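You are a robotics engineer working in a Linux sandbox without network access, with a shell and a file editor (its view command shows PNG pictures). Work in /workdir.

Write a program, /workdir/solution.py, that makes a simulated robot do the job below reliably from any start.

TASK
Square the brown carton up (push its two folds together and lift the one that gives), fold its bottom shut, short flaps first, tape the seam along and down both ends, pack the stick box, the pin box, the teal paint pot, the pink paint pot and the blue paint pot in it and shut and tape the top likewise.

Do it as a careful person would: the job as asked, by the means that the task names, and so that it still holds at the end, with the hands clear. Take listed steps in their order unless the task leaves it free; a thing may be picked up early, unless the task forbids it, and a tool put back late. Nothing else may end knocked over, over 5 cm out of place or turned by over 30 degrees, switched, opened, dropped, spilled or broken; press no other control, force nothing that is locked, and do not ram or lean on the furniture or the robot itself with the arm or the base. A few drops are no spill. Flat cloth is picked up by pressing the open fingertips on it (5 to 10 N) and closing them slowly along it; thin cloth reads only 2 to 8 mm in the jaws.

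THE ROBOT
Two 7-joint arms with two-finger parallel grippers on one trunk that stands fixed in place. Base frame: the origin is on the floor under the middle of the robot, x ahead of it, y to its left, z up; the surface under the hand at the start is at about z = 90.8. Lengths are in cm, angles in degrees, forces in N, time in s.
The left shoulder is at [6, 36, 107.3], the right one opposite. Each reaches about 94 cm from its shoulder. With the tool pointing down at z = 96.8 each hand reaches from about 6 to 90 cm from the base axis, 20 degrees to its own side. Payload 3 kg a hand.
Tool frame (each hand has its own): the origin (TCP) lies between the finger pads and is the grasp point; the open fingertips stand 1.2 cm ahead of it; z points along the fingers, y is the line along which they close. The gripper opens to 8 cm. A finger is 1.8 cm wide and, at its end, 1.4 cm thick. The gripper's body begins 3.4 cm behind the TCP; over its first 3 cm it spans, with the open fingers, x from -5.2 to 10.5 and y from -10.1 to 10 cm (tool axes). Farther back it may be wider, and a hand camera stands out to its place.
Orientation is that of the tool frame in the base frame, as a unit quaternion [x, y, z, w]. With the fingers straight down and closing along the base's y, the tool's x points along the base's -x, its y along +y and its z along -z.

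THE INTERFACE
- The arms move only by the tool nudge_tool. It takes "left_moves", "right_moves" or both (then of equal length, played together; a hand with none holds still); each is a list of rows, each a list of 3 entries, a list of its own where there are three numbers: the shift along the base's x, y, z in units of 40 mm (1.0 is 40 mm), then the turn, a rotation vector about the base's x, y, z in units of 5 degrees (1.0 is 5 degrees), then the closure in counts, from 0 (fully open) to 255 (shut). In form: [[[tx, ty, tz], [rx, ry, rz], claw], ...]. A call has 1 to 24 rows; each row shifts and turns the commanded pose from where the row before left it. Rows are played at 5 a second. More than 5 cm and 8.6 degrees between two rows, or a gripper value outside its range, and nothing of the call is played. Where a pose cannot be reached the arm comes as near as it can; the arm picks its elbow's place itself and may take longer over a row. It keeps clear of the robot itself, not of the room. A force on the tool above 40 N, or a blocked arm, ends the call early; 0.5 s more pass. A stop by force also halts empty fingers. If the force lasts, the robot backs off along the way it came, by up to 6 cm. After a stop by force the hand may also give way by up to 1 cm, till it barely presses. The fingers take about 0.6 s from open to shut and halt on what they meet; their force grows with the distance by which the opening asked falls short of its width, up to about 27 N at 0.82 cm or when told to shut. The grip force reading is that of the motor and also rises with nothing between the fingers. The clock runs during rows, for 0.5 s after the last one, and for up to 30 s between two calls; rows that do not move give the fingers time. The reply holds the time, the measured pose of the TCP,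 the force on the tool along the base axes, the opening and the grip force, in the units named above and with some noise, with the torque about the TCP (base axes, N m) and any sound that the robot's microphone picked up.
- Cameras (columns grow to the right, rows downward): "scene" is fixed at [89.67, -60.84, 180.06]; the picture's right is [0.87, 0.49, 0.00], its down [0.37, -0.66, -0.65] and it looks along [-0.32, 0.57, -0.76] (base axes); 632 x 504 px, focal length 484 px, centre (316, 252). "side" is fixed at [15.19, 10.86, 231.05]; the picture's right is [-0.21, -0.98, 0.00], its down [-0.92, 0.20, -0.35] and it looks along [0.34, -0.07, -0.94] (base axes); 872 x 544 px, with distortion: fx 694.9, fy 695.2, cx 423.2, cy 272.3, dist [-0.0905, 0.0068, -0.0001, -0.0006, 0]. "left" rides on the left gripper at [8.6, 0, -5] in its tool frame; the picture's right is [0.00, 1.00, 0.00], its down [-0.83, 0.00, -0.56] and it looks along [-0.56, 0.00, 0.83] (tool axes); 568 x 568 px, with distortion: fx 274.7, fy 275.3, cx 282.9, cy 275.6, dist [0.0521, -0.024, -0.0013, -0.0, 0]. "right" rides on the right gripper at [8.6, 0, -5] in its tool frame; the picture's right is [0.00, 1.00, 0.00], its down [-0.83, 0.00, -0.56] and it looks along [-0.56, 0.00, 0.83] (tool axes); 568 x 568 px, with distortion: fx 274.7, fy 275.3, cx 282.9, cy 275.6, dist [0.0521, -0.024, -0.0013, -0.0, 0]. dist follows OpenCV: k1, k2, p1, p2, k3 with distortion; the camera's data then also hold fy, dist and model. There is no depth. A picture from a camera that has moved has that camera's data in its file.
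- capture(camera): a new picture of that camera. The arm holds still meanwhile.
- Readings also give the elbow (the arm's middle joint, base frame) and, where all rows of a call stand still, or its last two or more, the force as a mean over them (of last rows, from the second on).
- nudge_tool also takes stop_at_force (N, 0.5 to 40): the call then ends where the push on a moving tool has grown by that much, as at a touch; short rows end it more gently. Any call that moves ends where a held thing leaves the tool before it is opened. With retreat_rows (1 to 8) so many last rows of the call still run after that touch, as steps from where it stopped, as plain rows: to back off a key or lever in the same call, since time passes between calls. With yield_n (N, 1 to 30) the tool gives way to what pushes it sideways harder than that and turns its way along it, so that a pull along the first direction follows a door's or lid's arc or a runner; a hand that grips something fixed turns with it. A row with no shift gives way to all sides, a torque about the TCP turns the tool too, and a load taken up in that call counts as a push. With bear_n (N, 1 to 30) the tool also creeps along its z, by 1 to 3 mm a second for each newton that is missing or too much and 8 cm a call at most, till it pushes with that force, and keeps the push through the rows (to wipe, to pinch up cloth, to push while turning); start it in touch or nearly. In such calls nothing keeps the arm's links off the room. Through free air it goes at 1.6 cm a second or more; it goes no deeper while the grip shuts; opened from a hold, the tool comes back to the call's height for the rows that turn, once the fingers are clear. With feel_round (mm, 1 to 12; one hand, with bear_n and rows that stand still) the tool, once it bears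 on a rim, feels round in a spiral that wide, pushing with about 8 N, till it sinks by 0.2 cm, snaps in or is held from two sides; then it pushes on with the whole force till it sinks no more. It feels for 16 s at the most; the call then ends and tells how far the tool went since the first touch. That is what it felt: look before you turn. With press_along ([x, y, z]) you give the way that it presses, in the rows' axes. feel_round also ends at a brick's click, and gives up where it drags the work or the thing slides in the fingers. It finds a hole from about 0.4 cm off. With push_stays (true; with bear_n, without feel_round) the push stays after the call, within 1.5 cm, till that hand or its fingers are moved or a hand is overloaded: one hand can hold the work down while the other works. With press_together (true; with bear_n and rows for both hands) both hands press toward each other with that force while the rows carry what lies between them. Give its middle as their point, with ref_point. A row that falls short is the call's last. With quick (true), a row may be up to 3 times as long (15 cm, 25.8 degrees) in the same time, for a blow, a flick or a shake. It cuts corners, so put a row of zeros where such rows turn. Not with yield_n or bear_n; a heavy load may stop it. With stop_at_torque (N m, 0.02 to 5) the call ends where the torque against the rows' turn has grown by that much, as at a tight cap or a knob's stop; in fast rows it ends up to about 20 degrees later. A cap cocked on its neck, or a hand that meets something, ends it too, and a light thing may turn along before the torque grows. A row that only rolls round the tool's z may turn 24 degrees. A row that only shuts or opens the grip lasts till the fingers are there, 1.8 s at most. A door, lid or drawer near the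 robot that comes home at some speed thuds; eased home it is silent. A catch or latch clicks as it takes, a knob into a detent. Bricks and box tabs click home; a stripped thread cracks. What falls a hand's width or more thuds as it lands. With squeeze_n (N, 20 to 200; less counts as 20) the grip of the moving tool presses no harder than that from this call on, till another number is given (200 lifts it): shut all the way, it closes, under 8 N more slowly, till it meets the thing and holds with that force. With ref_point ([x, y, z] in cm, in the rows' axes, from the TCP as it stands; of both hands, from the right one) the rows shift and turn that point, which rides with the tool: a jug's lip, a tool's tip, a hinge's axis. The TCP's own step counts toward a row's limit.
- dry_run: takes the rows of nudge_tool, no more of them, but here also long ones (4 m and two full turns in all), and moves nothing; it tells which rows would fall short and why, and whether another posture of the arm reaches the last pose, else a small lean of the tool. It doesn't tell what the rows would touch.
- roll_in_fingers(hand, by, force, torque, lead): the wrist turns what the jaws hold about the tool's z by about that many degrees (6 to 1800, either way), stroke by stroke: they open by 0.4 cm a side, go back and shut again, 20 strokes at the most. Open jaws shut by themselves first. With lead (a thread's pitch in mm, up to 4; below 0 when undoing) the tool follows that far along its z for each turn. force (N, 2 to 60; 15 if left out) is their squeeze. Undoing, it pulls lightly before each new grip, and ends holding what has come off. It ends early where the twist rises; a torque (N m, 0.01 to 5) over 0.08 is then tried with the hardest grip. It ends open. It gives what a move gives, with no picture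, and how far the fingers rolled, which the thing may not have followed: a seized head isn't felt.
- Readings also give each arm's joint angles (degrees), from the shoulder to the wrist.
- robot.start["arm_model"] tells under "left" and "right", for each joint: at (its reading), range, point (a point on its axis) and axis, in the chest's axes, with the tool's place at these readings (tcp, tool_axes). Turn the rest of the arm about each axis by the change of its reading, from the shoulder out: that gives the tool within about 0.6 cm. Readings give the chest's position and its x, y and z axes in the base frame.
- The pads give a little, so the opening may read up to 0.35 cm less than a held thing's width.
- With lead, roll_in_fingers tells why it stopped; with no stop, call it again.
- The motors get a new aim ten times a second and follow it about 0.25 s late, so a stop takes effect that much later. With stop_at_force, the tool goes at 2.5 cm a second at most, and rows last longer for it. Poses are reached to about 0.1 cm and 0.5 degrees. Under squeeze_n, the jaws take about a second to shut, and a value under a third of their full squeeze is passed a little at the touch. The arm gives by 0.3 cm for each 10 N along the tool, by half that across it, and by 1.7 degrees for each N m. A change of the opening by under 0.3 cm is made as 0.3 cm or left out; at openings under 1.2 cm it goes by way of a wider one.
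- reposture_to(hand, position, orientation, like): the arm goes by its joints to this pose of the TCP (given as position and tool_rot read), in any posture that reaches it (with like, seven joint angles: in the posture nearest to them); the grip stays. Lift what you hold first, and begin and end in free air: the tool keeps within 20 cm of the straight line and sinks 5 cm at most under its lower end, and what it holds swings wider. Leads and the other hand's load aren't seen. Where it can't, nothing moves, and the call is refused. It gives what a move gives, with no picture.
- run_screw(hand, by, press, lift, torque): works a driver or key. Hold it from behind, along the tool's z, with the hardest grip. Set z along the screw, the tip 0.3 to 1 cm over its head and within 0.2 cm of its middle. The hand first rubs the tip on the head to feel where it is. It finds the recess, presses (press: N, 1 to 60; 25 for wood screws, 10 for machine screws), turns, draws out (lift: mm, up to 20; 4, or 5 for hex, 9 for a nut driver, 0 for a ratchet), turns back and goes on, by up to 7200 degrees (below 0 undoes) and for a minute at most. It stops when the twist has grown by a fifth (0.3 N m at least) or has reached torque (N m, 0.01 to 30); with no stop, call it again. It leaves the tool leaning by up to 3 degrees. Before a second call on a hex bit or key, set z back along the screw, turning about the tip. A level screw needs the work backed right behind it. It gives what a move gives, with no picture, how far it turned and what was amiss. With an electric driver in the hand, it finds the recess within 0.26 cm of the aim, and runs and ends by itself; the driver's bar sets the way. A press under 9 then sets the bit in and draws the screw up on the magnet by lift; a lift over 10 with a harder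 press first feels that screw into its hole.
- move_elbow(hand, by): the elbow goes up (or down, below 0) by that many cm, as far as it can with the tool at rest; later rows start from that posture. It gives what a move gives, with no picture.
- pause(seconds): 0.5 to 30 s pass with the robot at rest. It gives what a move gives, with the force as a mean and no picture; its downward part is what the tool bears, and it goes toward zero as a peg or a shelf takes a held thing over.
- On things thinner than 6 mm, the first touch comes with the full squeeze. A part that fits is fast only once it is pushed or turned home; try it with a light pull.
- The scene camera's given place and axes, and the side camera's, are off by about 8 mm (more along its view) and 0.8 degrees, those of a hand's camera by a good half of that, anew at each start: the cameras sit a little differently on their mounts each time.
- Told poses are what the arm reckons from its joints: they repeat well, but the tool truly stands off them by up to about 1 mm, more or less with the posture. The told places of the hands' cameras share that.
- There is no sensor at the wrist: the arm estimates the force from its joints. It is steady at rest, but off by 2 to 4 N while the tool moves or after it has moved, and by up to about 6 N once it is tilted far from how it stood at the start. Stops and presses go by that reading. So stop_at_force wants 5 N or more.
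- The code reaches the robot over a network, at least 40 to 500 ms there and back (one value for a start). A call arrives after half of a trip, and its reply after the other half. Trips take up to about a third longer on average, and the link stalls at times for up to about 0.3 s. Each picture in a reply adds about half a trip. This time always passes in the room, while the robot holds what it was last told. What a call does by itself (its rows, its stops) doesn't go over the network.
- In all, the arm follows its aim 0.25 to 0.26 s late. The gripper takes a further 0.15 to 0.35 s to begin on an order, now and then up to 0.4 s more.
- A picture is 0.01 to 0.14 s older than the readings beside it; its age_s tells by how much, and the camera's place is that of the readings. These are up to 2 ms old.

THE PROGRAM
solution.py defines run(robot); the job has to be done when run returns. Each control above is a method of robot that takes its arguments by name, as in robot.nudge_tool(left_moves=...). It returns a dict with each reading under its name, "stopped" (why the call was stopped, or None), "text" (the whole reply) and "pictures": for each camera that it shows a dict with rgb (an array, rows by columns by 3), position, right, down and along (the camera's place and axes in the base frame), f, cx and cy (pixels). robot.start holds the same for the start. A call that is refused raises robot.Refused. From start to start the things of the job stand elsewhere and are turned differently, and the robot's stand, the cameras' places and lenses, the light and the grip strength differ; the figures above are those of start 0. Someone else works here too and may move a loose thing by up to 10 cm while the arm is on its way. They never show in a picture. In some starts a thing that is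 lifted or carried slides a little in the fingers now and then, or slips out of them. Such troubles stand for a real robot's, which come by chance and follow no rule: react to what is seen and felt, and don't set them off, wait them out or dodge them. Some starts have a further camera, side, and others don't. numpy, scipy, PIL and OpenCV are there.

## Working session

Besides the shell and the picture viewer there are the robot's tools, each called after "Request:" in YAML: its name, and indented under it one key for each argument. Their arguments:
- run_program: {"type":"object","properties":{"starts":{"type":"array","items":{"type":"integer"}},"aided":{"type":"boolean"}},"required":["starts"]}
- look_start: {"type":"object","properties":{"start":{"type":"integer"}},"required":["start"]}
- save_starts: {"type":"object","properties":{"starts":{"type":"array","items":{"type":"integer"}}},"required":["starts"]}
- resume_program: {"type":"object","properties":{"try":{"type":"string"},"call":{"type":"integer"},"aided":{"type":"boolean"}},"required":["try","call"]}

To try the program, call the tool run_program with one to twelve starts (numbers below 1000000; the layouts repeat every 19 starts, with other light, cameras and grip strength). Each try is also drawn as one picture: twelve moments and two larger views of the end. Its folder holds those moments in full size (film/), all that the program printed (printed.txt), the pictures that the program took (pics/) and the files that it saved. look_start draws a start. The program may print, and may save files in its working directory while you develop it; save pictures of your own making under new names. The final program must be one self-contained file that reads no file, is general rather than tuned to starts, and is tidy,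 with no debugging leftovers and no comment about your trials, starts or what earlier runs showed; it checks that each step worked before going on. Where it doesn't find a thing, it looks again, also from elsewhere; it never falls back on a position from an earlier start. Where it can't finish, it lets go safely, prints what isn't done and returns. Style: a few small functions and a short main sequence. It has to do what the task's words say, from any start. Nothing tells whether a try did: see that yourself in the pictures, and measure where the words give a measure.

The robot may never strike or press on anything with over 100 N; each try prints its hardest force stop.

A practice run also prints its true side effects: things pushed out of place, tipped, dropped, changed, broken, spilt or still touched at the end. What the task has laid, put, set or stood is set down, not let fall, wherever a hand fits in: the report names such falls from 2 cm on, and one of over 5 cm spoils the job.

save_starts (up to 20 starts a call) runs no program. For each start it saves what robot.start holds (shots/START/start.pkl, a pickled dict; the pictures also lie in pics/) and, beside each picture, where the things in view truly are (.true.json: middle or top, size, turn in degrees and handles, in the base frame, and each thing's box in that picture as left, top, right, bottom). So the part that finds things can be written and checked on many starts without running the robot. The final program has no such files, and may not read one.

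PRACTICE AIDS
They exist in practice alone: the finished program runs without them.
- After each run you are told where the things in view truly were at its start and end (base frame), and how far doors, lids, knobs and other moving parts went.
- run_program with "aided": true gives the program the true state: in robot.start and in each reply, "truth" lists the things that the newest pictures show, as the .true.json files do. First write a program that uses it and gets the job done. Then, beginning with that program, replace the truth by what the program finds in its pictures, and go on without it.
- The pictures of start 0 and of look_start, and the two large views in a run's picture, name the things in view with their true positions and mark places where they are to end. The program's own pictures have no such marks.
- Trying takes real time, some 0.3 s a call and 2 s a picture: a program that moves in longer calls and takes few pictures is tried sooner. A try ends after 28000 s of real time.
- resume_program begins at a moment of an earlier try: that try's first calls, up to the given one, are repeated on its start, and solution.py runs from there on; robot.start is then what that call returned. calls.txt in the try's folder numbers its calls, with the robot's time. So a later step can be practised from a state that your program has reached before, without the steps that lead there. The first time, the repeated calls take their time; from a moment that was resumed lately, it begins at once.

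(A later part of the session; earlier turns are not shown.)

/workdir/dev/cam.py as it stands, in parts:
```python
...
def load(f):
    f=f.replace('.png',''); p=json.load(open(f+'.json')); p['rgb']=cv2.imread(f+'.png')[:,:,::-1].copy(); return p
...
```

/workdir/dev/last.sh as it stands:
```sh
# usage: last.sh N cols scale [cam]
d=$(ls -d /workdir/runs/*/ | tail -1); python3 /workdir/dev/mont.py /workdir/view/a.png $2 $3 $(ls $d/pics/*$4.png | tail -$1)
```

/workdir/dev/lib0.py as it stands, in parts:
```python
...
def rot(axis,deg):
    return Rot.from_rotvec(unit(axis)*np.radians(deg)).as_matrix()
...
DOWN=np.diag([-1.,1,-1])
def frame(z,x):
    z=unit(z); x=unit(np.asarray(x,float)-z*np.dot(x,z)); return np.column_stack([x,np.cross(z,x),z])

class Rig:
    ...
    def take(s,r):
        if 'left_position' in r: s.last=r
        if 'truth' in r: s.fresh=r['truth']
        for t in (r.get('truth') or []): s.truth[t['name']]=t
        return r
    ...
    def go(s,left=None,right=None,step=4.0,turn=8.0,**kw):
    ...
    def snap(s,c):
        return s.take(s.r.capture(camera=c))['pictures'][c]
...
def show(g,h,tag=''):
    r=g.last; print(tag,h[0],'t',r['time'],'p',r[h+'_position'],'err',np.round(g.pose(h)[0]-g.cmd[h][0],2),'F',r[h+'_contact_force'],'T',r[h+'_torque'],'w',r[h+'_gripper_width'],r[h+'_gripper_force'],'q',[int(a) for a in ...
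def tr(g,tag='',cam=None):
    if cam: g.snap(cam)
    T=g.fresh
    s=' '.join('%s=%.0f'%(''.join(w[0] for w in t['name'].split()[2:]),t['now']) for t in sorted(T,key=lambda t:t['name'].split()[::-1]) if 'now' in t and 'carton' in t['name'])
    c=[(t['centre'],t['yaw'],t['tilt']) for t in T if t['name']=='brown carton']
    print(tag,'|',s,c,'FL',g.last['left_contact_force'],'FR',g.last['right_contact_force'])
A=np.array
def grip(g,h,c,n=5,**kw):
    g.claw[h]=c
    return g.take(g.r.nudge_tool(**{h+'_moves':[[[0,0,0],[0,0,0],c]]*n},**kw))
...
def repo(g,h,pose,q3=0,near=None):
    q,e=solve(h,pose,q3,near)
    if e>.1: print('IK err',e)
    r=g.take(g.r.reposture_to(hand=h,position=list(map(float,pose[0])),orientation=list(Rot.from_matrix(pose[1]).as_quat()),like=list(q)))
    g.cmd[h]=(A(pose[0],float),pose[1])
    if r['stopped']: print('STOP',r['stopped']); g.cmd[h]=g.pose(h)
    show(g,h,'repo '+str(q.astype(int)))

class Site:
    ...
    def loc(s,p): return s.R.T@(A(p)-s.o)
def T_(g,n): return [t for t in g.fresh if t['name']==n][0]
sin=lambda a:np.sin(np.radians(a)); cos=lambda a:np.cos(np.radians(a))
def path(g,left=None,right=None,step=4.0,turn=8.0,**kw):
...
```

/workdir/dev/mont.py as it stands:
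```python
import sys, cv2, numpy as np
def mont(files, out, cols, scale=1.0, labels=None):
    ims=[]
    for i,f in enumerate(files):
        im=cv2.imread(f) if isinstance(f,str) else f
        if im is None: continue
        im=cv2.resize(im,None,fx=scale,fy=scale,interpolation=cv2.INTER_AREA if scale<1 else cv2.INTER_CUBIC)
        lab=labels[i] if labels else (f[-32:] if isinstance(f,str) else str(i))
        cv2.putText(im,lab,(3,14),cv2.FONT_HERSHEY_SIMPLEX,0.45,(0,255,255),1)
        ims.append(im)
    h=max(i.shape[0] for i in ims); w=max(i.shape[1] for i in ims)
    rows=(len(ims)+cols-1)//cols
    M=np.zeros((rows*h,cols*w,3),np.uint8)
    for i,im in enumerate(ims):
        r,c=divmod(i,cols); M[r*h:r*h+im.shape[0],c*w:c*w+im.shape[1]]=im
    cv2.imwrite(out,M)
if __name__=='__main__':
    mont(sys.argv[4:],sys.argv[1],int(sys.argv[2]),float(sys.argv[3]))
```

Request:
run_program:
  starts: [6]
  aided: true

```text
start 6: the program ran to its end; ended at 31 s after 22 calls; force stops 1, the hardest at 44 N; side effects: kit carton right is still touched; kit carton left is still touched; kit carton back is still touched; picture: runs/015_start6/film.png
truly, at the start (base frame, cm): brown carton middle [71.6, -4.2, 92.2], turned -90.0 degrees; stick box middle [86.7, 21.0, 93.4], turned 1.0 degrees; brown carton inside top [67.1, -4.2, 100.8], turned -90.0 degrees; pin box middle [69.1, 33.3, 93.8], turned -5.0 degrees; teal paint pot middle [91.1, 13.1, 94.0], turned -58.0 degrees; pink paint pot middle [90.3, 0.0, 94.0], turned -87.0 degrees; blue paint pot middle [55.0, -49.4, 94.0], turned 129.0 degrees; brown carton right bottom flap middle [62.6, -24.7, 92.5], turned to -0.0 degrees (shut 90.0, open 0.0); brown carton back bottom flap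 middle [62.2, -21.2, 93.2], turned to 0.0 degrees (shut 90.0, open 0.0); brown carton right wall middle [71.6, -24.8, 92.5], turned to 2.0 degrees (shut 90.0, open 0.0); brown carton back wall middle [71.6, -21.2, 93.2], turned to 178.0 degrees (shut 90.0, open 0.0); brown carton right top flap middle [80.6, -24.7, 92.5], turned to -0.0 degrees (shut 90.0, open 0.0); brown carton back top flap middle [80.9, -21.2, 93.2], turned to 0.0 degrees (shut 90.0, open 0.0); blue tape gun middle [76.9, -47.7, 94.9], turned 8.0 degrees; brown carton front bottom flap middle [62.2, -4.2, 92.2], turned to 0.0 degrees (shut 90.0, open 0.0); brown carton left bottom flap middle [62.6, -0.7, 92.9], turned to 0.0 degrees (shut 90.0, open 0.0)
truly, at the end (base frame, cm): brown carton middle [72.0, -5.8, 96.4], turned -90.0 degrees; stick box middle [86.7, 21.0, 93.4], turned 1.0 degrees; brown carton inside top [67.5, -3.3, 104.7], turned -90.0 degrees; pin box middle [69.1, 33.3, 93.8], turned -5.0 degrees; teal paint pot middle [91.1, 13.1, 94.0], turned -58.0 degrees; pink paint pot middle [90.3, 0.0, 94.0], turned -87.0 degrees; blue paint pot middle [55.0, -49.4, 94.0], turned 129.0 degrees; brown carton right wall middle [72.0, -22.4, 106.8], turned to 37.4 degrees (shut 90.0, open 0.0); brown carton back wall middle [71.9, -15.6, 110.5], turned to 142.6 degrees (shut 90.0, open 0.0); brown carton left wall middle [71.9, 0.9, 100.1], turned to 37.4 degrees (shut 90.0, open 0.0); brown carton right bottom flap middle [63.0, -22.4, 106.7], turned to -0.0 degrees (shut 90.0, open 0.0); brown carton right top flap middle [81.0, -22.3, 106.8], turned to -0.0 degrees (shut 90.0, open 0.0); brown carton back bottom flap middle [62.5, -15.7, 110.5], turned to 0.0 degrees (shut 90.0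, open 0.0); brown carton back top flap middle [81.3, -15.6, 110.5], turned to 0.0 degrees (shut 90.0, open 0.0); brown carton left top flap middle [80.9, 0.9, 100.1], turned to 0.0 degrees (shut 90.0, open 0.0); brown carton left bottom flap middle [62.9, 0.9, 100.1], turned to 0.0 degrees (shut 90.0, open 0.0)
truly, parts that move: brown carton right bottom flap turns from 90 (shut) to 0 (open) degrees: -0 at the start, -0 to -0 on the way, -0 at the end; brown carton back bottom flap turns from 90 (shut) to 0 (open) degrees: 0 at the start, 0 to 0 on the way, 0 at the end; brown carton right wall turns from 90 (shut) to 0 (open) degrees: 2 at the start, 2 to 39.1 on the way, 37.4 at the end; brown carton back wall turns from 90 (shut) to 0 (open) degrees: 178 at the start, 140.9 to 178 on the way, 142.6 at the end; brown carton right top flap turns from 90 (shut) to 0 (open) degrees: -0 at the start, -0 to -0 on the way, -0 at the end; brown carton back top flap turns from 90 (shut) to 0 (open) degrees: 0 at the start, 0 to 0 on the way, 0 at the end; brown carton front bottom flap turns from 90 (shut) to 0 (open) degrees: 0 at the start, 0 to 0 on the way, 0 at the end; brown carton left bottom flap turns from 90 (shut) to 0 (open) degrees: 0 at the start, 0 to 0 on the way, 0 at the end
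repo [ 25  29  -5  67   2  82 -69] l t 2.8 p [71.61, 9.66, 113.26] err [ 0.01 -0.04  0.03] F [-0.6, -0.5, 0.4] T [0.08, 0.0, -0.08] w 8.0 0.0 q [24, 29, -3, 67, 1, 82, -69]
 l t 8.5 p [71.61, 9.38, 93.2] err [ 0.01 -0.02  0.05] F [0.9, -0.6, 2.1] T [0.06, 0.07, -0.1] w 0.0 21.3 q [25, 36, -4, 86, 2, 57, -69]
 r t 8.5 p [71.57, -29.68, 94.72] err [-0.03 -0.03 -0.  ] F [2.3, -1.0, -1.2] T [-0.07, 0.07, 0.03] w 8.0 0.1 q [0, 26, 2, 101, 17, 53, -8]
push -27.4 | bbf=0 lbf=0 rbf=-0 btf=0 ltf=0 rtf=-0 bw=178 lw=2 rw=2 [([71.6, -3.1, 92.2], -90.0, 0)] FL [1.1, 6.8, 2.4] FR [1.6, -8.8, -1.7]
17 | bbf=0 lbf=0 rbf=-0 btf=0 ltf=0 rtf=-0 bw=178 lw=2 rw=2 [([71.6, -2.9, 93.5], -90.0, 6)] FL [0.7, 10.6, 2.3] FR [0.9, -12.2, -2.2]
25 | bbf=0 lbf=0 rbf=-0 btf=0 ltf=0 rtf=-0 bw=178 lw=2 rw=2 [([71.6, -2.6, 94.2], -90.0, 10)] FL [0.4, 13.4, 2.6] FR [1.0, -17.4, -0.1]
35 | bbf=0 lbf=0 rbf=-0 btf=0 ltf=0 rtf=-0 bw=178 lw=2 rw=2 [([71.6, -2.1, 95.0], -90.0, 14)] FL [-0.5, 19.3, 3.7] FR [1.3, -25.3, 1.7]
45 | bbf=0 lbf=0 rbf=-0 btf=0 ltf=0 rtf=-0 bw=178 lw=2 rw=2 [([71.7, -2.2, 96.0], -90.0, 19)] FL [-0.7, 28.6, 4.0] FR [0.3, -26.7, 6.7]
55 | bbf=0 lbf=0 rbf=-0 btf=0 ltf=0 rtf=-0 bw=155 lw=25 rw=25 [([71.7, -4.4, 95.4], -90.0, 15)] FL [0.9, 11.5, -4.7] FR [1.0, -13.4, 1.2]
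65 | bbf=0 lbf=0 rbf=-0 btf=0 ltf=0 rtf=-0 bw=142 lw=38 rw=38 [([71.7, -5.6, 95.4], -90.0, 13)] FL [-1.2, 15.8, -3.3] FR [0.6, -16.1, 5.8]
75 | bbf=0 lbf=0 rbf=-0 btf=0 ltf=0 rtf=-0 bw=141 lw=39 rw=39 [([71.9, -5.8, 96.1], -90.0, 15)] FL [-0.6, 33.4, -4.9] FR [0.0, -29.8, 11.9]
STOP stopped in row 3 (left hand): the force on the tool passed its limit at 44 N (the readings are from after the stop); the commanded pose is now the measured one []
85 | bbf=0 lbf=0 rbf=-0 btf=0 ltf=0 rtf=-0 bw=143 lw=37 rw=37 [([71.7, -5.8, 96.4], -89.0, 17)] FL [-1.2, 5.3, 2.2] FR [0.9, -6.5, 0.3]
 l t 30.2 p [71.99, 7.06, 93.46] err [0. 0. 0.] F [-1.2, 5.3, 2.2] T [-0.13, 0.12, -0.27] w 0.94 0.1 q [9, 35, 11, 93, 29, 46, -90]
 r t 30.2 p [71.92, -21.97, 111.68] err [0. 0. 0.] F [0.9, -6.5, 0.3] T [-0.2, 0.15, -0.15] w 8.0 0.5 q [6, 19, 3, 86, 10, 72, 6]
[  0.32 -17.77  19.68] -18.14891392990931
```

```bash
cd /workdir; python3 - <<'E'
import json,glob
for s in range(19):
    D={}
    for f in glob.glob(f'shots/{s}/pics/*.true.json'):
        for t in json.load(open(f))['things']: D[t['name']]=t
    c=D['brown carton']; z=c['foot_top_z'][0]
    print(s,c['centre'],c['yaw'],D['brown carton back wall']['now'],round(D['brown carton back wall']['pivot'][2]-z,2))
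E
sh dev/last.sh 2 2 1
```

```text
0 [66.3, 1.0, 91.0] -75.0 178.0 1.0
1 [70.2, 19.4, 92.1] -89.0 178.0 1.0
2 [66.1, -6.8, 91.5] -100.0 178.0 0.9
3 [77.8, -10.1, 90.3] -118.0 178.0 1.0
4 [69.4, 0.8, 91.3] -89.0 178.0 1.0Traceback (most recent call last):
  File "<stdin>", line 6, in <module>
KeyError: 'brown carton'
```

View /workdir/view/a.png

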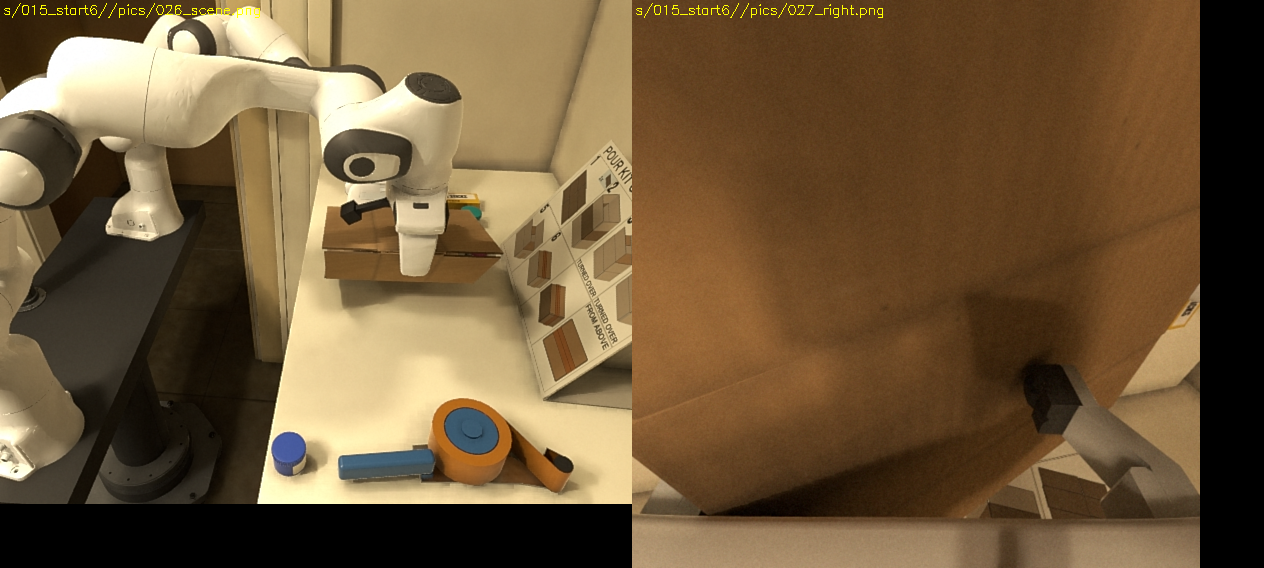

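```bash
cd /workdir; cat > dev/t.py <<'E'
def run(robot):
    g=Rig(robot)
    c=T_(g,'brown carton'); S=Site(c['centre'][:2]+[c['foot_top_z'][0]],c['yaw']+90)
    RL=lambda t:rot(X,-t)@rot(Z,-90)@DOWN; RR=lambda t:rot(X,t)@rot(Z,90)@DOWN
    L=lambda y,z,t=0:S([0,y,z+1.8*sin(max(t,0))],RL(t),255,tip=[-.9,0,1.23])
    Rr=lambda y,z,t=15:S([0,y,z],RR(t),255,tip=[-.9,0,1.23])
    repo(g,'left',L(13,20)[:2],-5)
    g.go(left=L(13,10),right=Rr(-30.5,10))
    ang=lambda:T_(g,'brown carton right wall')['now']
    for tl,h in ((0,.5),(0,.94),(5,.94),(10,.94),(5,.75),(5,1.1),(5,.5),(14,.94)):
        y0=S.loc(T_(g,'brown carton')['centre'])[1]
        path(g,left=[L(13+y0,.7,tl),L(12.5+y0,-.08,tl),L(12,-.08,tl)],right=[Rr(-30,1.5),Rr(-30,h),Rr(-29.3,h)],step=1.5)
        y=-28.2; g.go(right=Rr(y,h),step=.3); out='tl %d h %.2f'%(tl,h)
        F=lambda:' %.1f/%.1f:%.1f'%(g.last['left_contact_force'][1],g.last['right_contact_force'][1],ang())
        out+=F()
        for i in range(7):
            g.go(right=Rr(y,h+1),step=.3); out+=F()
            if ang()>2.6: break
            y+=.2
        print(out,T_(g,'brown carton')['centre'],g.last['left_position'],g.last['right_position'])
        path(g,right=[Rr(y-.2,h),Rr(-30,h)],step=.4); print(ang())
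E
cat dev/lib0.py dev/t.py > solution.py
```

```text
(no output)
```

Request:
run_program:
  starts: [6]
  aided: true

```text
start 6: the program ran to its end; ended at 98 s after 66 calls; force stops 0; side effects: kit carton back is still touched; picture: runs/016_start6/film.png
truly, at the start (base frame, cm): brown carton middle [71.6, -4.2, 92.2], turned -90.0 degrees; stick box middle [86.7, 21.0, 93.4], turned 1.0 degrees; brown carton inside top [67.1, -4.2, 100.8], turned -90.0 degrees; pin box middle [69.1, 33.3, 93.8], turned -5.0 degrees; teal paint pot middle [91.1, 13.1, 94.0], turned -58.0 degrees; pink paint pot middle [90.3, 0.0, 94.0], turned -87.0 degrees; blue paint pot middle [55.0, -49.4, 94.0], turned 129.0 degrees; brown carton right bottom flap middle [62.6, -24.7, 92.5], turned to -0.0 degrees (shut 90.0, open 0.0); brown carton back bottom flap middle [62.2, -21.2, 93.2], turned to 0.0 degrees (shut 90.0, open 0.0); brown carton right wall middle [71.6, -24.8, 92.5], turned to 2.0 degrees (shut 90.0, open 0.0); brown carton back wall middle [71.6, -21.2, 93.2], turned to 178.0 degrees (shut 90.0, open 0.0); brown carton right top flap middle [80.6, -24.7, 92.5], turned to -0.0 degrees (shut 90.0, open 0.0); brown carton back top flap middle [80.9, -21.2, 93.2], turned to 0.0 degrees (shut 90.0, open 0.0); blue tape gun middle [76.9, -47.7, 94.9], turned 8.0 degrees; brown carton front bottom flap middle [62.2, -4.2, 92.2], turned to 0.0 degrees (shut 90.0, open 0.0); brown carton left bottom flap middle [62.6, -0.7, 92.9], turned to 0.0 degrees (shut 90.0, open 0.0)
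truly, at the end (base frame, cm): brown carton middle [73.0, -7.9, 92.6], turned -92.0 degrees; stick box middle [86.7, 21.0, 93.4], turned 1.0 degrees; brown carton inside top [68.6, -8.0, 101.3], turned -92.0 degrees; pin box middle [69.1, 33.3, 93.8], turned -5.0 degrees; teal paint pot middle [91.1, 13.1, 94.0], turned -58.0 degrees; pink paint pot middle [90.3, 0.0, 94.0], turned -87.0 degrees; blue paint pot middle [55.0, -49.4, 94.0], turned 129.0 degrees; brown carton right wall middle [72.2, -28.4, 92.2], turned to 2.0 degrees (shut 90.0, open 0.0); brown carton back wall middle [72.3, -24.9, 93.0], turned to 178.0 degrees (shut 90.0, open 0.0); brown carton right bottom flap middle [63.2, -28.0, 92.2], turned to 0.0 degrees (shut 90.0, open 0.0); brown carton right top flap middle [81.1, -28.8, 92.2], turned to 0.0 degrees (shut 90.0, open 0.0); brown carton left wall middle [73.2, -4.4, 93.4], turned to 2.0 degrees (shut 90.0, open 0.0); brown carton back bottom flap middle [62.9, -24.5, 93.0], turned to 0.0 degrees (shut 90.0, open 0.0); blue tape gun middle [76.9, -47.7, 94.9], turned 8.0 degrees; brown carton back top flap middle [81.7, -25.3, 93.0], turned to 0.0 degrees (shut 90.0, open 0.0); brown carton left bottom flap middle [64.2, -4.1, 93.4], turned to 0.0 degrees (shut 90.0, open 0.0)
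truly, parts that move: brown carton right bottom flap turns from 90 (shut) to 0 (open) degrees: -0 at the start, -0 to -0 on the way, 0 at the end; brown carton back bottom flap turns from 90 (shut) to 0 (open) degrees: 0 at the start, 0 to 0 on the way, 0 at the end; brown carton right wall turns from 90 (shut) to 0 (open) degrees: 2 at the start, 2 to 5.7 on the way, 2 at the end; brown carton back wall turns from 90 (shut) to 0 (open) degrees: 178 at the start, 174.3 to 178 on the way, 178 at the end; brown carton right top flap turns from 90 (shut) to 0 (open) degrees: -0 at the start, -0 to -0 on the way, 0 at the end; brown carton back top flap turns from 90 (shut) to 0 (open) degrees: 0 at the start, 0 to 0 on the way, 0 at the end; brown carton front bottom flap turns from 90 (shut) to 0 (open) degrees: 0 at the start, 0 to 0 on the way, 0 at the end; brown carton left bottom flap turns from 90 (shut) to 0 (open) degrees: 0 at the start, 0 to 0 on the way, 0 at the end
repo [ 25  29  -5  67   2  82 -69] l t 2.8 p [71.56, 9.65, 113.21] err [-0.04 -0.05 -0.02] F [-0.8, -0.4, 0.0] T [0.18, 0.04, -0.03] w 8.0 0.0 q [24, 29, -3, 68, 1, 82, -69]
tl 0 h 0.50 5.0/-7.8:2.0 5.3/-5.3:2.0 6.3/-7.7:2.0 8.1/-9.4:2.0 9.7/-11.4:2.0 11.7/-14.1:2.0 12.6/-16.1:2.1 14.2/-17.2:2.1 [71.7, -3.2, 92.5] [71.79, 9.56, 93.22] [71.64, -33.26, 94.49]
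2.0
tl 0 h 0.94 5.3/-7.8:2.0 5.3/-6.3:2.0 6.4/-9.2:2.0 7.9/-11.3:2.7 [71.6, -3.7, 92.4] [71.72, 9.17, 93.21] [71.64, -33.73, 94.91]
2.0
tl 5 h 0.94 5.8/-6.9:2.0 5.9/-5.0:2.0 6.9/-7.4:2.0 8.7/-9.5:2.8 [71.5, -3.6, 92.4] [71.71, 9.27, 93.28] [71.67, -33.71, 94.95]
2.0
tl 10 h 0.94 5.9/-6.8:2.0 5.7/-6.5:2.0 7.1/-9.4:2.4 8.4/-10.9:5.7 [71.6, -3.6, 92.2] [71.75, 9.37, 93.33] [71.66, -33.66, 94.98]
2.0
tl 5 h 0.75 7.2/-9.5:2.0 7.0/-6.7:2.0 7.9/-9.0:2.0 8.9/-10.3:4.8 [71.6, -3.6, 92.2] [71.69, 9.26, 93.27] [71.68, -33.69, 94.77]
2.0
tl 5 h 1.10 5.3/-10.2:2.0 -0.5/-1.4:2.0 -0.5/-1.5:2.0 -0.6/-1.8:2.0 -0.5/-2.3:2.0 -0.5/-1.8:2.0 -0.4/-0.8:2.0 -0.5/-0.6:2.0 [71.6, -4.2, 92.2] [71.62, 8.76, 93.26] [71.56, -32.36, 95.1]
2.0
tl 5 h 0.50 -0.6/-3.8:2.0 -0.5/-1.3:2.0 -0.5/-2.6:2.0 -0.6/-1.9:2.0 -0.6/-1.3:2.0 -0.6/-2.3:2.0 -0.6/-2.6:2.0 -0.5/-1.4:2.0 [71.5, -4.1, 92.3] [71.57, 8.83, 93.29] [71.62, -32.36, 94.52]
2.0
tl 14 h 0.94 0.1/-2.3:2.0 0.1/-1.2:2.0 0.1/-2.2:2.0 0.1/-2.9:2.0 0.2/-1.2:2.0 0.2/-0.9:2.0 0.2/-1.2:2.0 0.1/-2.6:2.0 [72.4, -5.1, 92.2] [71.61, 8.92, 93.38] [71.55, -32.38, 94.95]
2.0
```

```bash
cd /workdir
cat > dev/t.py <<'E'
def run(robot):
    g=Rig(robot)
    c=T_(g,'brown carton'); S=Site(c['centre'][:2]+[c['foot_top_z'][0]],c['yaw']+90)
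    RL=lambda t:rot(X,-t)@rot(Z,-90)@DOWN; RR=lambda t:rot(X,t)@DOWN
    L=lambda y,z,t=5:S([0,y,z+1.8*sin(t)],RL(t),255,tip=[-.9,0,1.23])
    Rr=lambda y,z,t=15:S([0,y,z],RR(t),0,tip=[0,-4,1.23])
    repo(g,'left',L(13,20)[:2],-5)
    path(g,left=[L(13,10),L(12.7,.7)],right=[Rr(-30.5,10),Rr(-30.5,1.5)])
    g.go(left=L(12.7,-.08),right=Rr(-29,.8),step=.3); show(g,'left'); show(g,'right')
    y=-28.4
    for i in range(16):
        y+=.2; g.go(right=Rr(y,.8)); 
        if g.last['left_contact_force'][1]-g.last['right_contact_force'][1]>22: break
    tr(g,'push %.1f'%y)
    for As in ((6,12,17),(21,25),(30,35,40,45),(50,55,60,65),(70,75),(80,85)):
        l=[];r=[]
        for a in As:
            d=17*(cos(2.5)-cos(a))-np.interp(a,[15,50],[0,.7]); s=max(0,d-3)*.5; t=np.clip(a-45,5,32)
            l+=[L(12.7-s,-.08+.3*(a>45),t)]; r+=[Rr(y+d-s,.8+17*(sin(a)-sin(2)))]
        path(g,left=l,right=r,step=.6); tr(g,a)
    show(g,'left'); show(g,'right')
    y,z=y+d-s,.8+17*(sin(a)-sin(2))
    for t in (6,3,1,0,-1):
        g.go(right=Rr(y,z,t),turn=2); tr(g,t); show(g,'right')
    g.snap('scene'); g.snap('right')
    g.go(left=L(12.7-s+3,3,32),step=1); tr(g,'off')
E
cat dev/lib0.py dev/t.py > solution.py
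```

```text
(no output)
```

Request:
run_program:
  starts: [6]
  aided: true

```text
start 6: the program ran to its end; ended at 37 s after 25 calls; force stops 0; side effects: kit carton back is still touched; picture: runs/017_start6/film.png
truly, at the start (base frame, cm): brown carton middle [71.6, -4.2, 92.2], turned -90.0 degrees; stick box middle [86.7, 21.0, 93.4], turned 1.0 degrees; brown carton inside top [67.1, -4.2, 100.8], turned -90.0 degrees; pin box middle [69.1, 33.3, 93.8], turned -5.0 degrees; teal paint pot middle [91.1, 13.1, 94.0], turned -58.0 degrees; pink paint pot middle [90.3, 0.0, 94.0], turned -87.0 degrees; blue paint pot middle [55.0, -49.4, 94.0], turned 129.0 degrees; brown carton right bottom flap middle [62.6, -24.7, 92.5], turned to -0.0 degrees (shut 90.0, open 0.0); brown carton back bottom flap middle [62.2, -21.2, 93.2], turned to 0.0 degrees (shut 90.0, open 0.0); brown carton right wall middle [71.6, -24.8, 92.5], turned to 2.0 degrees (shut 90.0, open 0.0); brown carton back wall middle [71.6, -21.2, 93.2], turned to 178.0 degrees (shut 90.0, open 0.0); brown carton right top flap middle [80.6, -24.7, 92.5], turned to -0.0 degrees (shut 90.0, open 0.0); brown carton back top flap middle [80.9, -21.2, 93.2], turned to 0.0 degrees (shut 90.0, open 0.0); blue tape gun middle [76.9, -47.7, 94.9], turned 8.0 degrees; brown carton front bottom flap middle [62.2, -4.2, 92.2], turned to 0.0 degrees (shut 90.0, open 0.0); brown carton left bottom flap middle [62.6, -0.7, 92.9], turned to 0.0 degrees (shut 90.0, open 0.0)
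truly, at the end (base frame, cm): brown carton middle [71.5, -10.4, 92.2], turned -90.0 degrees; stick box middle [86.7, 21.0, 93.4], turned 1.0 degrees; brown carton inside top [67.1, -10.4, 100.8], turned -90.0 degrees; pin box middle [69.1, 33.3, 93.8], turned -5.0 degrees; teal paint pot middle [91.1, 13.1, 94.0], turned -58.0 degrees; pink paint pot middle [90.3, 0.0, 94.0], turned -87.0 degrees; blue paint pot middle [55.0, -49.4, 94.0], turned 129.0 degrees; brown carton left wall middle [71.5, 2.0, 100.9], turned to 91.1 degrees (shut 90.0, open 0.0); brown carton back wall middle [71.5, -10.0, 109.5], turned to 88.9 degrees (shut 90.0, open 0.0); brown carton right wall middle [71.6, -22.4, 100.9], turned to 91.1 degrees (shut 90.0, open 0.0); brown carton left top flap middle [80.5, 2.0, 100.9], turned to 0.0 degrees (shut 90.0, open 0.0); brown carton left bottom flap middle [62.5, 2.0, 100.9], turned to 0.0 degrees (shut 90.0, open 0.0); brown carton back top flap middle [80.9, -10.0, 109.5], turned to 0.0 degrees (shut 90.0, open 0.0); brown carton back bottom flap middle [62.2, -10.0, 109.5], turned to 0.0 degrees (shut 90.0, open 0.0); brown carton right top flap middle [80.6, -22.4, 100.9], turned to -0.0 degrees (shut 90.0, open 0.0); brown carton right bottom flap middle [62.6, -22.4, 100.9], turned to -0.0 degrees (shut 90.0, open 0.0)
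truly, parts that move: brown carton right bottom flap turns from 90 (shut) to 0 (open) degrees: -0 at the start, -0 to -0 on the way, -0 at the end; brown carton back bottom flap turns from 90 (shut) to 0 (open) degrees: 0 at the start, 0 to 0 on the way, 0 at the end; brown carton right wall turns from 90 (shut) to 0 (open) degrees: 2 at the start, 2 to 91.9 on the way, 91.1 at the end; brown carton back wall turns from 90 (shut) to 0 (open) degrees: 178 at the start, 88.1 to 178 on the way, 88.9 at the end; brown carton right top flap turns from 90 (shut) to 0 (open) degrees: -0 at the start, -0 to -0 on the way, -0 at the end; brown carton back top flap turns from 90 (shut) to 0 (open) degrees: 0 at the start, 0 to 0 on the way, 0 at the end; brown carton front bottom flap turns from 90 (shut) to 0 (open) degrees: 0 at the start, 0 to 0 on the way, 0 at the end; brown carton left bottom flap turns from 90 (shut) to 0 (open) degrees: 0 at the start, 0 to 0 on the way, 0 at the end
11.0, 1.0] FR [1.5, -12.3, -0.6]
25 | bbf=0 lbf=0 rbf=-0 btf=0 ltf=0 rtf=-0 bw=155 lw=25 rw=25 [([71.6, -2.8, 92.2], -90.0, 0)] FL [0.0, 10.8, 0.9] FR [0.0, -10.9, 0.3]
45 | bbf=0 lbf=0 rbf=-0 btf=0 ltf=0 rtf=-0 bw=134 lw=46 rw=46 [([71.6, -3.8, 92.2], -90.0, 0)] FL [-0.2, 7.9, 1.5] FR [0.9, -7.9, 0.2]
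65 | bbf=0 lbf=0 rbf=-0 btf=0 ltf=0 rtf=-0 bw=112 lw=68 rw=68 [([71.5, -6.5, 92.5], -90.0, 2)] FL [0.3, 3.4, -0.3] FR [-0.1, -4.1, 2.0]
75 | bbf=0 lbf=0 rbf=-0 btf=0 ltf=0 rtf=-0 bw=101 lw=79 rw=79 [([71.5, -7.8, 92.7], -90.0, 3)] FL [2.0, 2.6, -1.7] FR [0.7, -4.0, 0.3]
85 | bbf=0 lbf=0 rbf=-0 btf=0 ltf=0 rtf=-0 bw=89 lw=91 rw=91 [([71.6, -10.0, 92.7], -90.0, 3)] FL [1.1, 5.0, -1.5] FR [1.0, -5.5, 1.9]
 l t 27.8 p [71.61, 4.15, 93.64] err [ 0.01  0.14 -0.1 ] F [1.1, 5.0, -1.5] T [-0.55, 0.11, -0.28] w 0.0 22.2 q [11, 36, 11, 91, 33, 45, -92]
 r t 27.8 p [71.61, -18.7, 111.54] err [ 0.01 -0.15  0.17] F [1.0, -5.5, 1.9] T [-0.18, 0.04, 0.06] w 8.0 0.2 q [7, 20, 5, 85, 13, 71, 7]
6 | bbf=0 lbf=0 rbf=-0 btf=0 ltf=0 rtf=-0 bw=88 lw=92 rw=92 [([71.6, -10.1, 92.7], -90.0, 3)] FL [0.7, 3.5, -1.5] FR [1.1, -4.1, 2.9]
 r t 29.6 p [71.61, -18.35, 110.94] err [ 0.01 -0.1   0.16] F [1.1, -4.1, 2.9] T [-0.08, 0.14, -0.1] w 8.0 0.1 q [10, 21, 3, 83, 4, 73, 12]
3 | bbf=0 lbf=0 rbf=-0 btf=0 ltf=0 rtf=-0 bw=90 lw=90 rw=90 [([71.5, -10.4, 92.2], -90.0, 0)] FL [1.4, 1.8, 0.0] FR [1.6, -3.3, 1.2]
 r t 30.9 p [71.58, -18.32, 110.74] err [-0.02 -0.15  0.16] F [1.6, -3.3, 1.2] T [-0.18, 0.02, 0.0] w 8.0 0.1 q [11, 22, 3, 82, 1, 74, 14]
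1 | bbf=0 lbf=0 rbf=-0 btf=0 ltf=0 rtf=-0 bw=89 lw=91 rw=91 [([71.5, -10.4, 92.2], -90.0, 0)] FL [1.6, 2.2, -0.2] FR [0.7, -2.9, 5.4]
 r t 32.0 p [71.6, -18.21, 110.79] err [ 0.   -0.09  0.35] F [0.7, -2.9, 5.4] T [0.2, -0.05, -0.18] w 8.0 0.1 q [12, 22, 2, 82, 0, 74, 15]
0 | bbf=0 lbf=0 rbf=-0 btf=0 ltf=0 rtf=-0 bw=89 lw=91 rw=91 [([71.5, -10.4, 92.2], -90.0, 0)] FL [1.5, 2.5, 0.0] FR [0.3, -2.9, 7.0]
 r t 33.0 p [71.6, -18.15, 110.86] err [ 0.   -0.05  0.49] F [0.3, -2.9, 7.0] T [0.26, -0.03, -0.2] w 8.0 0.0 q [12, 22, 2, 82, 0, 74, 15]
-1 | bbf=0 lbf=0 rbf=-0 btf=0 ltf=0 rtf=-0 bw=89 lw=91 rw=91 [([71.5, -10.4, 92.2], -90.0, 0)] FL [1.7, 2.6, -0.1] FR [-1.8, -2.6, 10.1]
 r t 33.9 p [71.6, -18.09, 110.91] err [ 0.   -0.01  0.61] F [-1.8, -2.6, 10.1] T [0.28, -0.05, -0.15] w 8.0 0.0 q [13, 23, 2, 81, -1, 75, 15]
off | bbf=0 lbf=0 rbf=-0 btf=0 ltf=0 rtf=-0 bw=89 lw=91 rw=91 [([71.5, -10.4, 92.2], -90.0, 0)] FL [-0.2, -0.6, -0.6] FR [-0.8, -1.5, 9.8]
```

```bash
cd /workdir; cp dev/t.py dev/t_square.py
cat > dev/t.py <<'E'
def run(robot):
    g=Rig(robot)
    g.cmd['right']=(A([71.6,-18.08,110.3]),rot(X,-1)@DOWN)
    S=Site([71.5,-10.2,92],0)
    H=frame(X,Z)
    g.go(left=(A([62,14,116]),g.cmd['left'][1]))
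    repo(g,'left',S([-20,14,20],H),0,near=[43,1,0,147,-132,67,-22])
    path(g,left=[S([-17,12.2,10],H,60),S([-11,12.2,10],H)],step=2); g.snap('left')
    grip(g,'left',255); show(g,'left'); tr(g,'pinch')
    path(g,right=[(g.cmd['right'][0]+[0,-1,3],DOWN),(A([62,-25,118]),DOWN)],step=2); tr(g,'right off')
    repo(g,'right',S([-20,-14,20],H),0,near=[33,-5,0,155,-142,65,-17])
    path(g,right=[S([-17,-12.2,10],H,60),S([-11,-12.2,10],H)],step=2); g.snap('right')
    grip(g,'right',255); show(g,'right'); tr(g,'pinch'); g.snap('scene')
E
cat dev/lib0.py dev/t.py > solution.py
```

```text
(no output)
```

Request:
resume_program:
  try: "017_start6"
  call: 25
  aided: true

```text
start 6: the program ran to its end; ended at 62 s after 11 calls; force stops 0; side effects: kit carton left bottom is still touched; kit carton right bottom is still touched; picture: runs/018_start6/film.png
truly, at the start (base frame, cm): brown carton middle [71.6, -4.2, 92.2], turned -90.0 degrees; stick box middle [86.7, 21.0, 93.4], turned 1.0 degrees; brown carton inside top [67.1, -4.2, 100.8], turned -90.0 degrees; pin box middle [69.1, 33.3, 93.8], turned -5.0 degrees; teal paint pot middle [91.1, 13.1, 94.0], turned -58.0 degrees; pink paint pot middle [90.3, 0.0, 94.0], turned -87.0 degrees; blue paint pot middle [55.0, -49.4, 94.0], turned 129.0 degrees; brown carton right bottom flap middle [62.6, -24.7, 92.5], turned to -0.0 degrees (shut 90.0, open 0.0); brown carton back bottom flap middle [62.2, -21.2, 93.2], turned to 0.0 degrees (shut 90.0, open 0.0); brown carton right wall middle [71.6, -24.8, 92.5], turned to 2.0 degrees (shut 90.0, open 0.0); brown carton back wall middle [71.6, -21.2, 93.2], turned to 178.0 degrees (shut 90.0, open 0.0); brown carton right top flap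 middle [80.6, -24.7, 92.5], turned to -0.0 degrees (shut 90.0, open 0.0); brown carton back top flap middle [80.9, -21.2, 93.2], turned to 0.0 degrees (shut 90.0, open 0.0); blue tape gun middle [76.9, -47.7, 94.9], turned 8.0 degrees; brown carton front bottom flap middle [62.2, -4.2, 92.2], turned to 0.0 degrees (shut 90.0, open 0.0); brown carton left bottom flap middle [62.6, -0.7, 92.9], turned to 0.0 degrees (shut 90.0, open 0.0)
truly, at the end (base frame, cm): brown carton middle [71.6, -10.1, 92.2], turned -90.0 degrees; stick box middle [86.7, 21.0, 93.4], turned 1.0 degrees; brown carton inside top [67.1, -10.1, 100.9], turned -90.0 degrees; pin box middle [69.1, 33.3, 93.8], turned -5.0 degrees; teal paint pot middle [91.1, 13.1, 94.0], turned -58.0 degrees; pink paint pot middle [90.3, 0.0, 94.0], turned -87.0 degrees; blue paint pot middle [55.0, -49.4, 94.0], turned 129.0 degrees; brown carton right bottom flap middle [62.6, -22.4, 100.9], turned to -0.1 degrees (shut 90.0, open 0.0); brown carton left bottom flap middle [62.6, 2.0, 100.9], turned to -0.1 degrees (shut 90.0, open 0.0); brown carton left wall middle [71.6, 2.1, 100.9], turned to 89.6 degrees (shut 90.0, open 0.0); brown carton right wall middle [71.6, -22.3, 101.0], turned to 89.6 degrees (shut 90.0, open 0.0); brown carton back bottom flap middle [62.2, -10.2, 109.6], turned to 0.0 degrees (shut 90.0, open 0.0); brown carton front bottom flap middle [62.2, -10.1, 92.2], turned to 0.0 degrees (shut 90.0, open 0.0); brown carton back wall middle [71.6, -10.2, 109.6], turned to 90.4 degrees (shut 90.0, open 0.0); brown carton left top flap middle [80.6, 2.1, 100.9], turned to 0.0 degrees (shut 90.0, open 0.0); brown carton right top flap middle [80.6, -22.3, 100.9], turned to -0.0 degrees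 (shut 90.0, open 0.0)
truly, parts that move: brown carton right bottom flap turns from 90 (shut) to 0 (open) degrees: -0 at the start, -0.1 to -0 on the way, -0.1 at the end; brown carton back bottom flap turns from 90 (shut) to 0 (open) degrees: 0 at the start, 0 to 0 on the way, 0 at the end; brown carton right wall turns from 90 (shut) to 0 (open) degrees: 2 at the start, 2 to 91.9 on the way, 89.6 at the end; brown carton back wall turns from 90 (shut) to 0 (open) degrees: 178 at the start, 88.1 to 178 on the way, 90.4 at the end; brown carton right top flap turns from 90 (shut) to 0 (open) degrees: -0 at the start, -0 to -0 on the way, -0 at the end; brown carton back top flap turns from 90 (shut) to 0 (open) degrees: 0 at the start, 0 to 0 on the way, 0 at the end; brown carton front bottom flap turns from 90 (shut) to 0 (open) degrees: 0 at the start, 0 to 0 on the way, 0 at the end; brown carton left bottom flap turns from 90 (shut) to 0 (open) degrees: 0 at the start, -0.3 to 0 on the way, -0.1 at the end
repo [  47   -8    0  143 -122   60  -37] l t 43.2 p [51.49, 3.81, 112.04] err [-0.01  0.01  0.04] F [-1.4, 1.8, 1.4] T [0.06, -0.12, -0.56] w 0.0 21.6 q [45, -9, 2, 142, -122, 60, -37]
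 l t 48.8 p [60.45, 1.99, 101.94] err [-0.05 -0.01 -0.06] F [-2.0, 0.7, 1.1] T [-0.19, -0.07, -0.63] w 0.35 27.8 q [41, 14, 0, 129, -132, 63, -25]
pinch | bbf=0 fbf=0 lbf=-0 rbf=-0 btf=0 rtf=-0 bw=89 lw=91 rw=91 [([71.5, -10.4, 92.2], -90.0, 0)] FL [-2.0, 0.7, 1.1] FR [-0.7, -1.5, 8.4]
right off | bbf=0 fbf=0 lbf=-0 rbf=-0 btf=0 ltf=0 bw=90 lw=90 rw=90 [([71.6, -10.1, 92.2], -90.0, 0)] FL [-1.6, 1.7, 1.3] FR [0.9, 0.3, -1.2]
repo [  19  -29    0  159 -151   44  -21] r t 56.0 p [51.48, -24.2, 112.04] err [-0.02  0.    0.04] F [1.7, -2.0, -0.3] T [-0.11, -0.18, 0.03] w 8.0 0.1 q [18, -29, 1, 159, -151, 44, -20]
 r t 61.5 p [60.52, -22.37, 101.94] err [ 0.02  0.03 -0.06] F [-0.4, -2.0, -2.6] T [-0.06, -0.3, 0.15] w 0.35 27.8 q [17, 0, 1, 147, -157, 60, -11]
pinch | bbf=0 fbf=0 lbf=-0 rbf=-0 ltf=0 rtf=-0 bw=90 lw=90 rw=90 [([71.6, -10.1, 92.2], -90.0, 0)] FL [-1.3, 0.4, 1.7] FR [-0.4, -2.0, -2.6]
```

```bash
cd /workdir; sh dev/last.sh 3 3 .75
```

```text
(no output)
```

View /workdir/view/a.png

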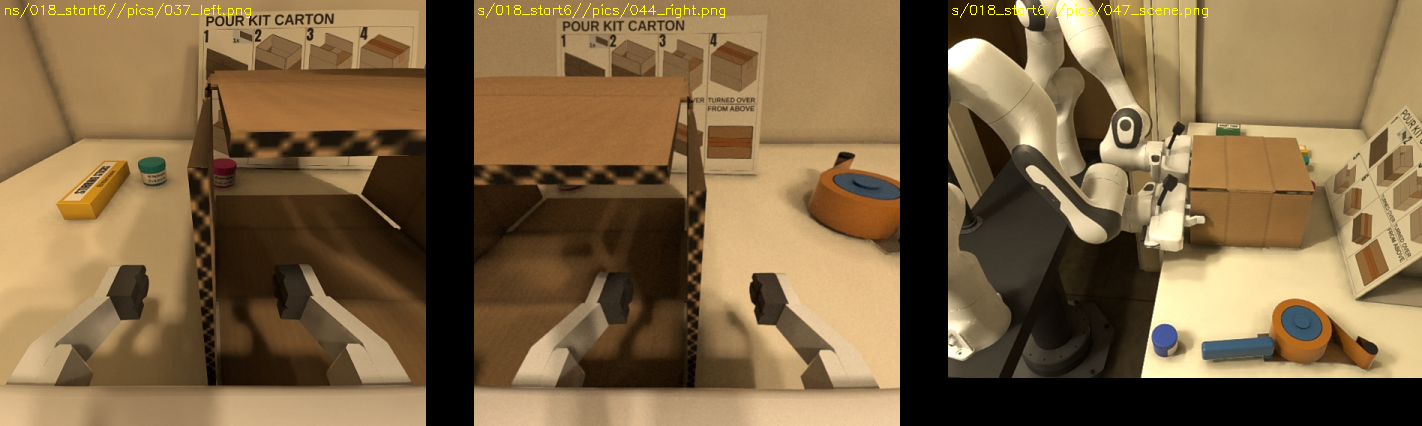

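```bash
cd /workdir; cp dev/t.py dev/t_pinch.py; cat runs/018_start6/calls.txt | tail -3
cat > dev/t.py <<'E'
def run(robot):
    g=Rig(robot)
    S=Site([71.5,-10.2,92],0)
    H=frame(X,Z)
    def hold(f,x,y,up,d=0):
        R=rot(Y,f); c=A([x,y,13.55*sin(f)+8.85*cos(f)+up])
        return [S(c+R@[-11,s*(12*cos(d)+.2),1.15+s*12*sin(d)],R@H) for s in(1,-1)]
    def both(L,**kw): path(g,left=[a[0] for a in L],right=[a[1] for a in L],**kw)
    both([hold(0,0,0,2)],step=1); tr(g,'up')
    both([hold(f,-f/90*3,f/90*8,2) for f in range(10,91,10)],step=2,turn=5); tr(g,'turned'); show(g,'left'); show(g,'right')
    both([hold(90,-3,8,.5)],step=1)
    both([hold(90,-3,8,.5,d) for d in range(5,31,5)],step=1); tr(g,'over'); g.snap('scene')
    both([hold(90,-3,8,0,30)],step=.3); tr(g,'down')
    path(g,left=[g.cmd['left']+(0,)]*6,right=[g.cmd['right']+(0,)]*6); tr(g,'open')
    g.take(robot.pause(seconds=5)); tr(g,'5s')
E
cat dev/lib0.py dev/t.py > solution.py
```

```text
34 58.8 s capture
35 61.5 s nudge_tool
36 61.8 s capture
```

Request:
resume_program:
  try: "018_start6"
  call: 35
  aided: true

```text
start 6: the program ran to its end; ended at 83 s after 8 calls; force stops 0; side effects: none; picture: runs/019_start6/film.png
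truly, at the start (base frame, cm): brown carton middle [71.6, -4.2, 92.2], turned -90.0 degrees; stick box middle [86.7, 21.0, 93.4], turned 1.0 degrees; brown carton inside top [67.1, -4.2, 100.8], turned -90.0 degrees; pin box middle [69.1, 33.3, 93.8], turned -5.0 degrees; teal paint pot middle [91.1, 13.1, 94.0], turned -58.0 degrees; pink paint pot middle [90.3, 0.0, 94.0], turned -87.0 degrees; blue paint pot middle [55.0, -49.4, 94.0], turned 129.0 degrees; brown carton right bottom flap middle [62.6, -24.7, 92.5], turned to -0.0 degrees (shut 90.0, open 0.0); brown carton back bottom flap middle [62.2, -21.2, 93.2], turned to 0.0 degrees (shut 90.0, open 0.0); brown carton right wall middle [71.6, -24.8, 92.5], turned to 2.0 degrees (shut 90.0, open 0.0); brown carton back wall middle [71.6, -21.2, 93.2], turned to 178.0 degrees (shut 90.0, open 0.0); brown carton right top flap middle [80.6, -24.7, 92.5], turned to -0.0 degrees (shut 90.0, open 0.0); brown carton back top flap middle [80.9, -21.2, 93.2], turned to 0.0 degrees (shut 90.0, open 0.0); blue tape gun middle [76.9, -47.7, 94.9], turned 8.0 degrees; brown carton front bottom flap middle [62.2, -4.2, 92.2], turned to 0.0 degrees (shut 90.0, open 0.0); brown carton left bottom flap middle [62.6, -0.7, 92.9], turned to 0.0 degrees (shut 90.0, open 0.0)
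truly, at the end (base frame, cm): brown carton middle [59.2, 4.3, 105.6], turned -101.0 degrees; stick box middle [86.7, 21.0, 93.4], turned 1.0 degrees; brown carton inside top [67.7, 2.7, 110.1], turned -101.0 degrees; pin box middle [69.1, 33.3, 93.8], turned -5.0 degrees; teal paint pot middle [91.1, 13.1, 94.0], turned -58.0 degrees; pink paint pot middle [90.3, 0.0, 94.0], turned -87.0 degrees; blue paint pot middle [55.0, -49.4, 94.0], turned 129.0 degrees; brown carton right bottom flap middle [64.8, -11.1, 114.6], turned to 0.1 degrees (shut 90.0, open 0.0); brown carton left bottom flap middle [69.5, 12.8, 114.6], turned to 0.2 degrees (shut 90.0, open 0.0); brown carton right wall middle [64.8, -11.1, 105.6], turned to 77.0 degrees (shut 90.0, open 0.0); brown carton back bottom flap middle [75.2, -2.6, 115.0], turned to -0.9 degrees (shut 90.0, open 0.0); brown carton left wall middle [69.5, 12.8, 105.6], turned to 77.0 degrees (shut 90.0, open 0.0); brown carton back wall middle [75.1, -2.6, 105.6], turned to 103.0 degrees (shut 90.0, open 0.0); brown carton front bottom flap middle [59.2, 4.3, 115.0], turned to 0.0 degrees (shut 90.0, open 0.0); brown carton right top flap middle [64.8, -11.1, 96.7], turned to -0.0 degrees (shut 90.0, open 0.0); brown carton left top flap middle [69.5, 12.8, 96.7], turned to 0.0 degrees (shut 90.0, open 0.0)
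truly, parts that move: brown carton right bottom flap turns from 90 (shut) to 0 (open) degrees: -0 at the start, -0.3 to 0.6 on the way, 0.1 at the end; brown carton back bottom flap turns from 90 (shut) to 0 (open) degrees: 0 at the start, -0.9 to 0 on the way, -0.9 at the end; brown carton right wall turns from 90 (shut) to 0 (open) degrees: 2 at the start, 2 to 117 on the way, 77 at the end; brown carton back wall turns from 90 (shut) to 0 (open) degrees: 178 at the start, 63 to 178 on the way, 103 at the end; brown carton right top flap turns from 90 (shut) to 0 (open) degrees: -0 at the start, -0 to -0 on the way, -0 at the end; brown carton back top flap turns from 90 (shut) to 0 (open) degrees: 0 at the start, 0 to 0.3 on the way, 0.3 at the end; brown carton front bottom flap turns from 90 (shut) to 0 (open) degrees: 0 at the start, 0 to 0 on the way, 0 at the end; brown carton left bottom flap turns from 90 (shut) to 0 (open) degrees: 0 at the start, -0.7 to 0.2 on the way, 0.2 at the end
up | bbf=0 fbf=0 lbf=-0 rbf=-0 btf=0 ltf=0 rtf=-0 bw=90 lw=90 rw=90 [([71.6, -10.3, 94.3], -90.0, 1)] FL [-0.7, 1.0, -0.7] FR [0.7, -1.7, -2.2]
turned | bbf=0 fbf=0 lbf=-0 rbf=-0 ltf=0 rtf=-0 bw=90 lw=90 rw=90 [([59.7, -2.3, 107.6], -90.0, 91)] FL [0.0, -0.7, -1.2] FR [0.8, 1.3, -1.8]
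 l t 67.8 p [69.71, 9.95, 118.55] err [ 0.06 -0.05  0.  ] F [0.0, -0.7, -1.2] T [0.06, 0.1, -0.36] w 0.32 28.1 q [26, 25, -5, 66, 2, 87, -158]
 r t 67.8 p [69.7, -14.42, 118.59] err [ 0.05 -0.02  0.04] F [0.8, 1.3, -1.8] T [-0.16, -0.05, 0.03] w 0.35 27.7 q [23, 22, -6, 70, 2, 87, -162]
STOP None ['row 11 (row 11: the arm is stretched; short by 0.4 cm and 0.0 degrees)']
over | bbf=0 fbf=0 lbf=-1 rbf=0 ltf=0 rtf=-0 bw=64 lw=116 rw=116 [([59.6, -2.1, 106.1], -116.0, 91)] FL [-1.3, -0.3, -0.6] FR [2.6, -0.5, -1.7]
STOP None ['row 2 (row 2: the arm is stretched; short by 0.4 cm and 0.0 degrees)']
down | bbf=0 fbf=0 lbf=-0 rbf=1 btf=0 ltf=0 rtf=-0 bw=63 lw=117 rw=117 [([59.5, -2.0, 105.9], -117.0, 91)] FL [0.4, 0.4, -0.8] FR [2.3, -0.6, 0.1]
open | bbf=-1 fbf=0 lbf=0 rbf=0 ltf=0 rtf=-0 bw=103 lw=77 rw=77 [([59.2, 4.3, 105.6], -101.0, 90)] FL [1.1, 0.3, -0.2] FR [-0.1, -0.7, -0.7]
5s | bbf=-1 fbf=0 lbf=0 rbf=0 ltf=0 rtf=-0 bw=103 lw=77 rw=77 [([59.2, 4.3, 105.6], -101.0, 90)] FL [1.1, 0.3, -0.2] FR [-0.2, -0.5, -0.8]
```

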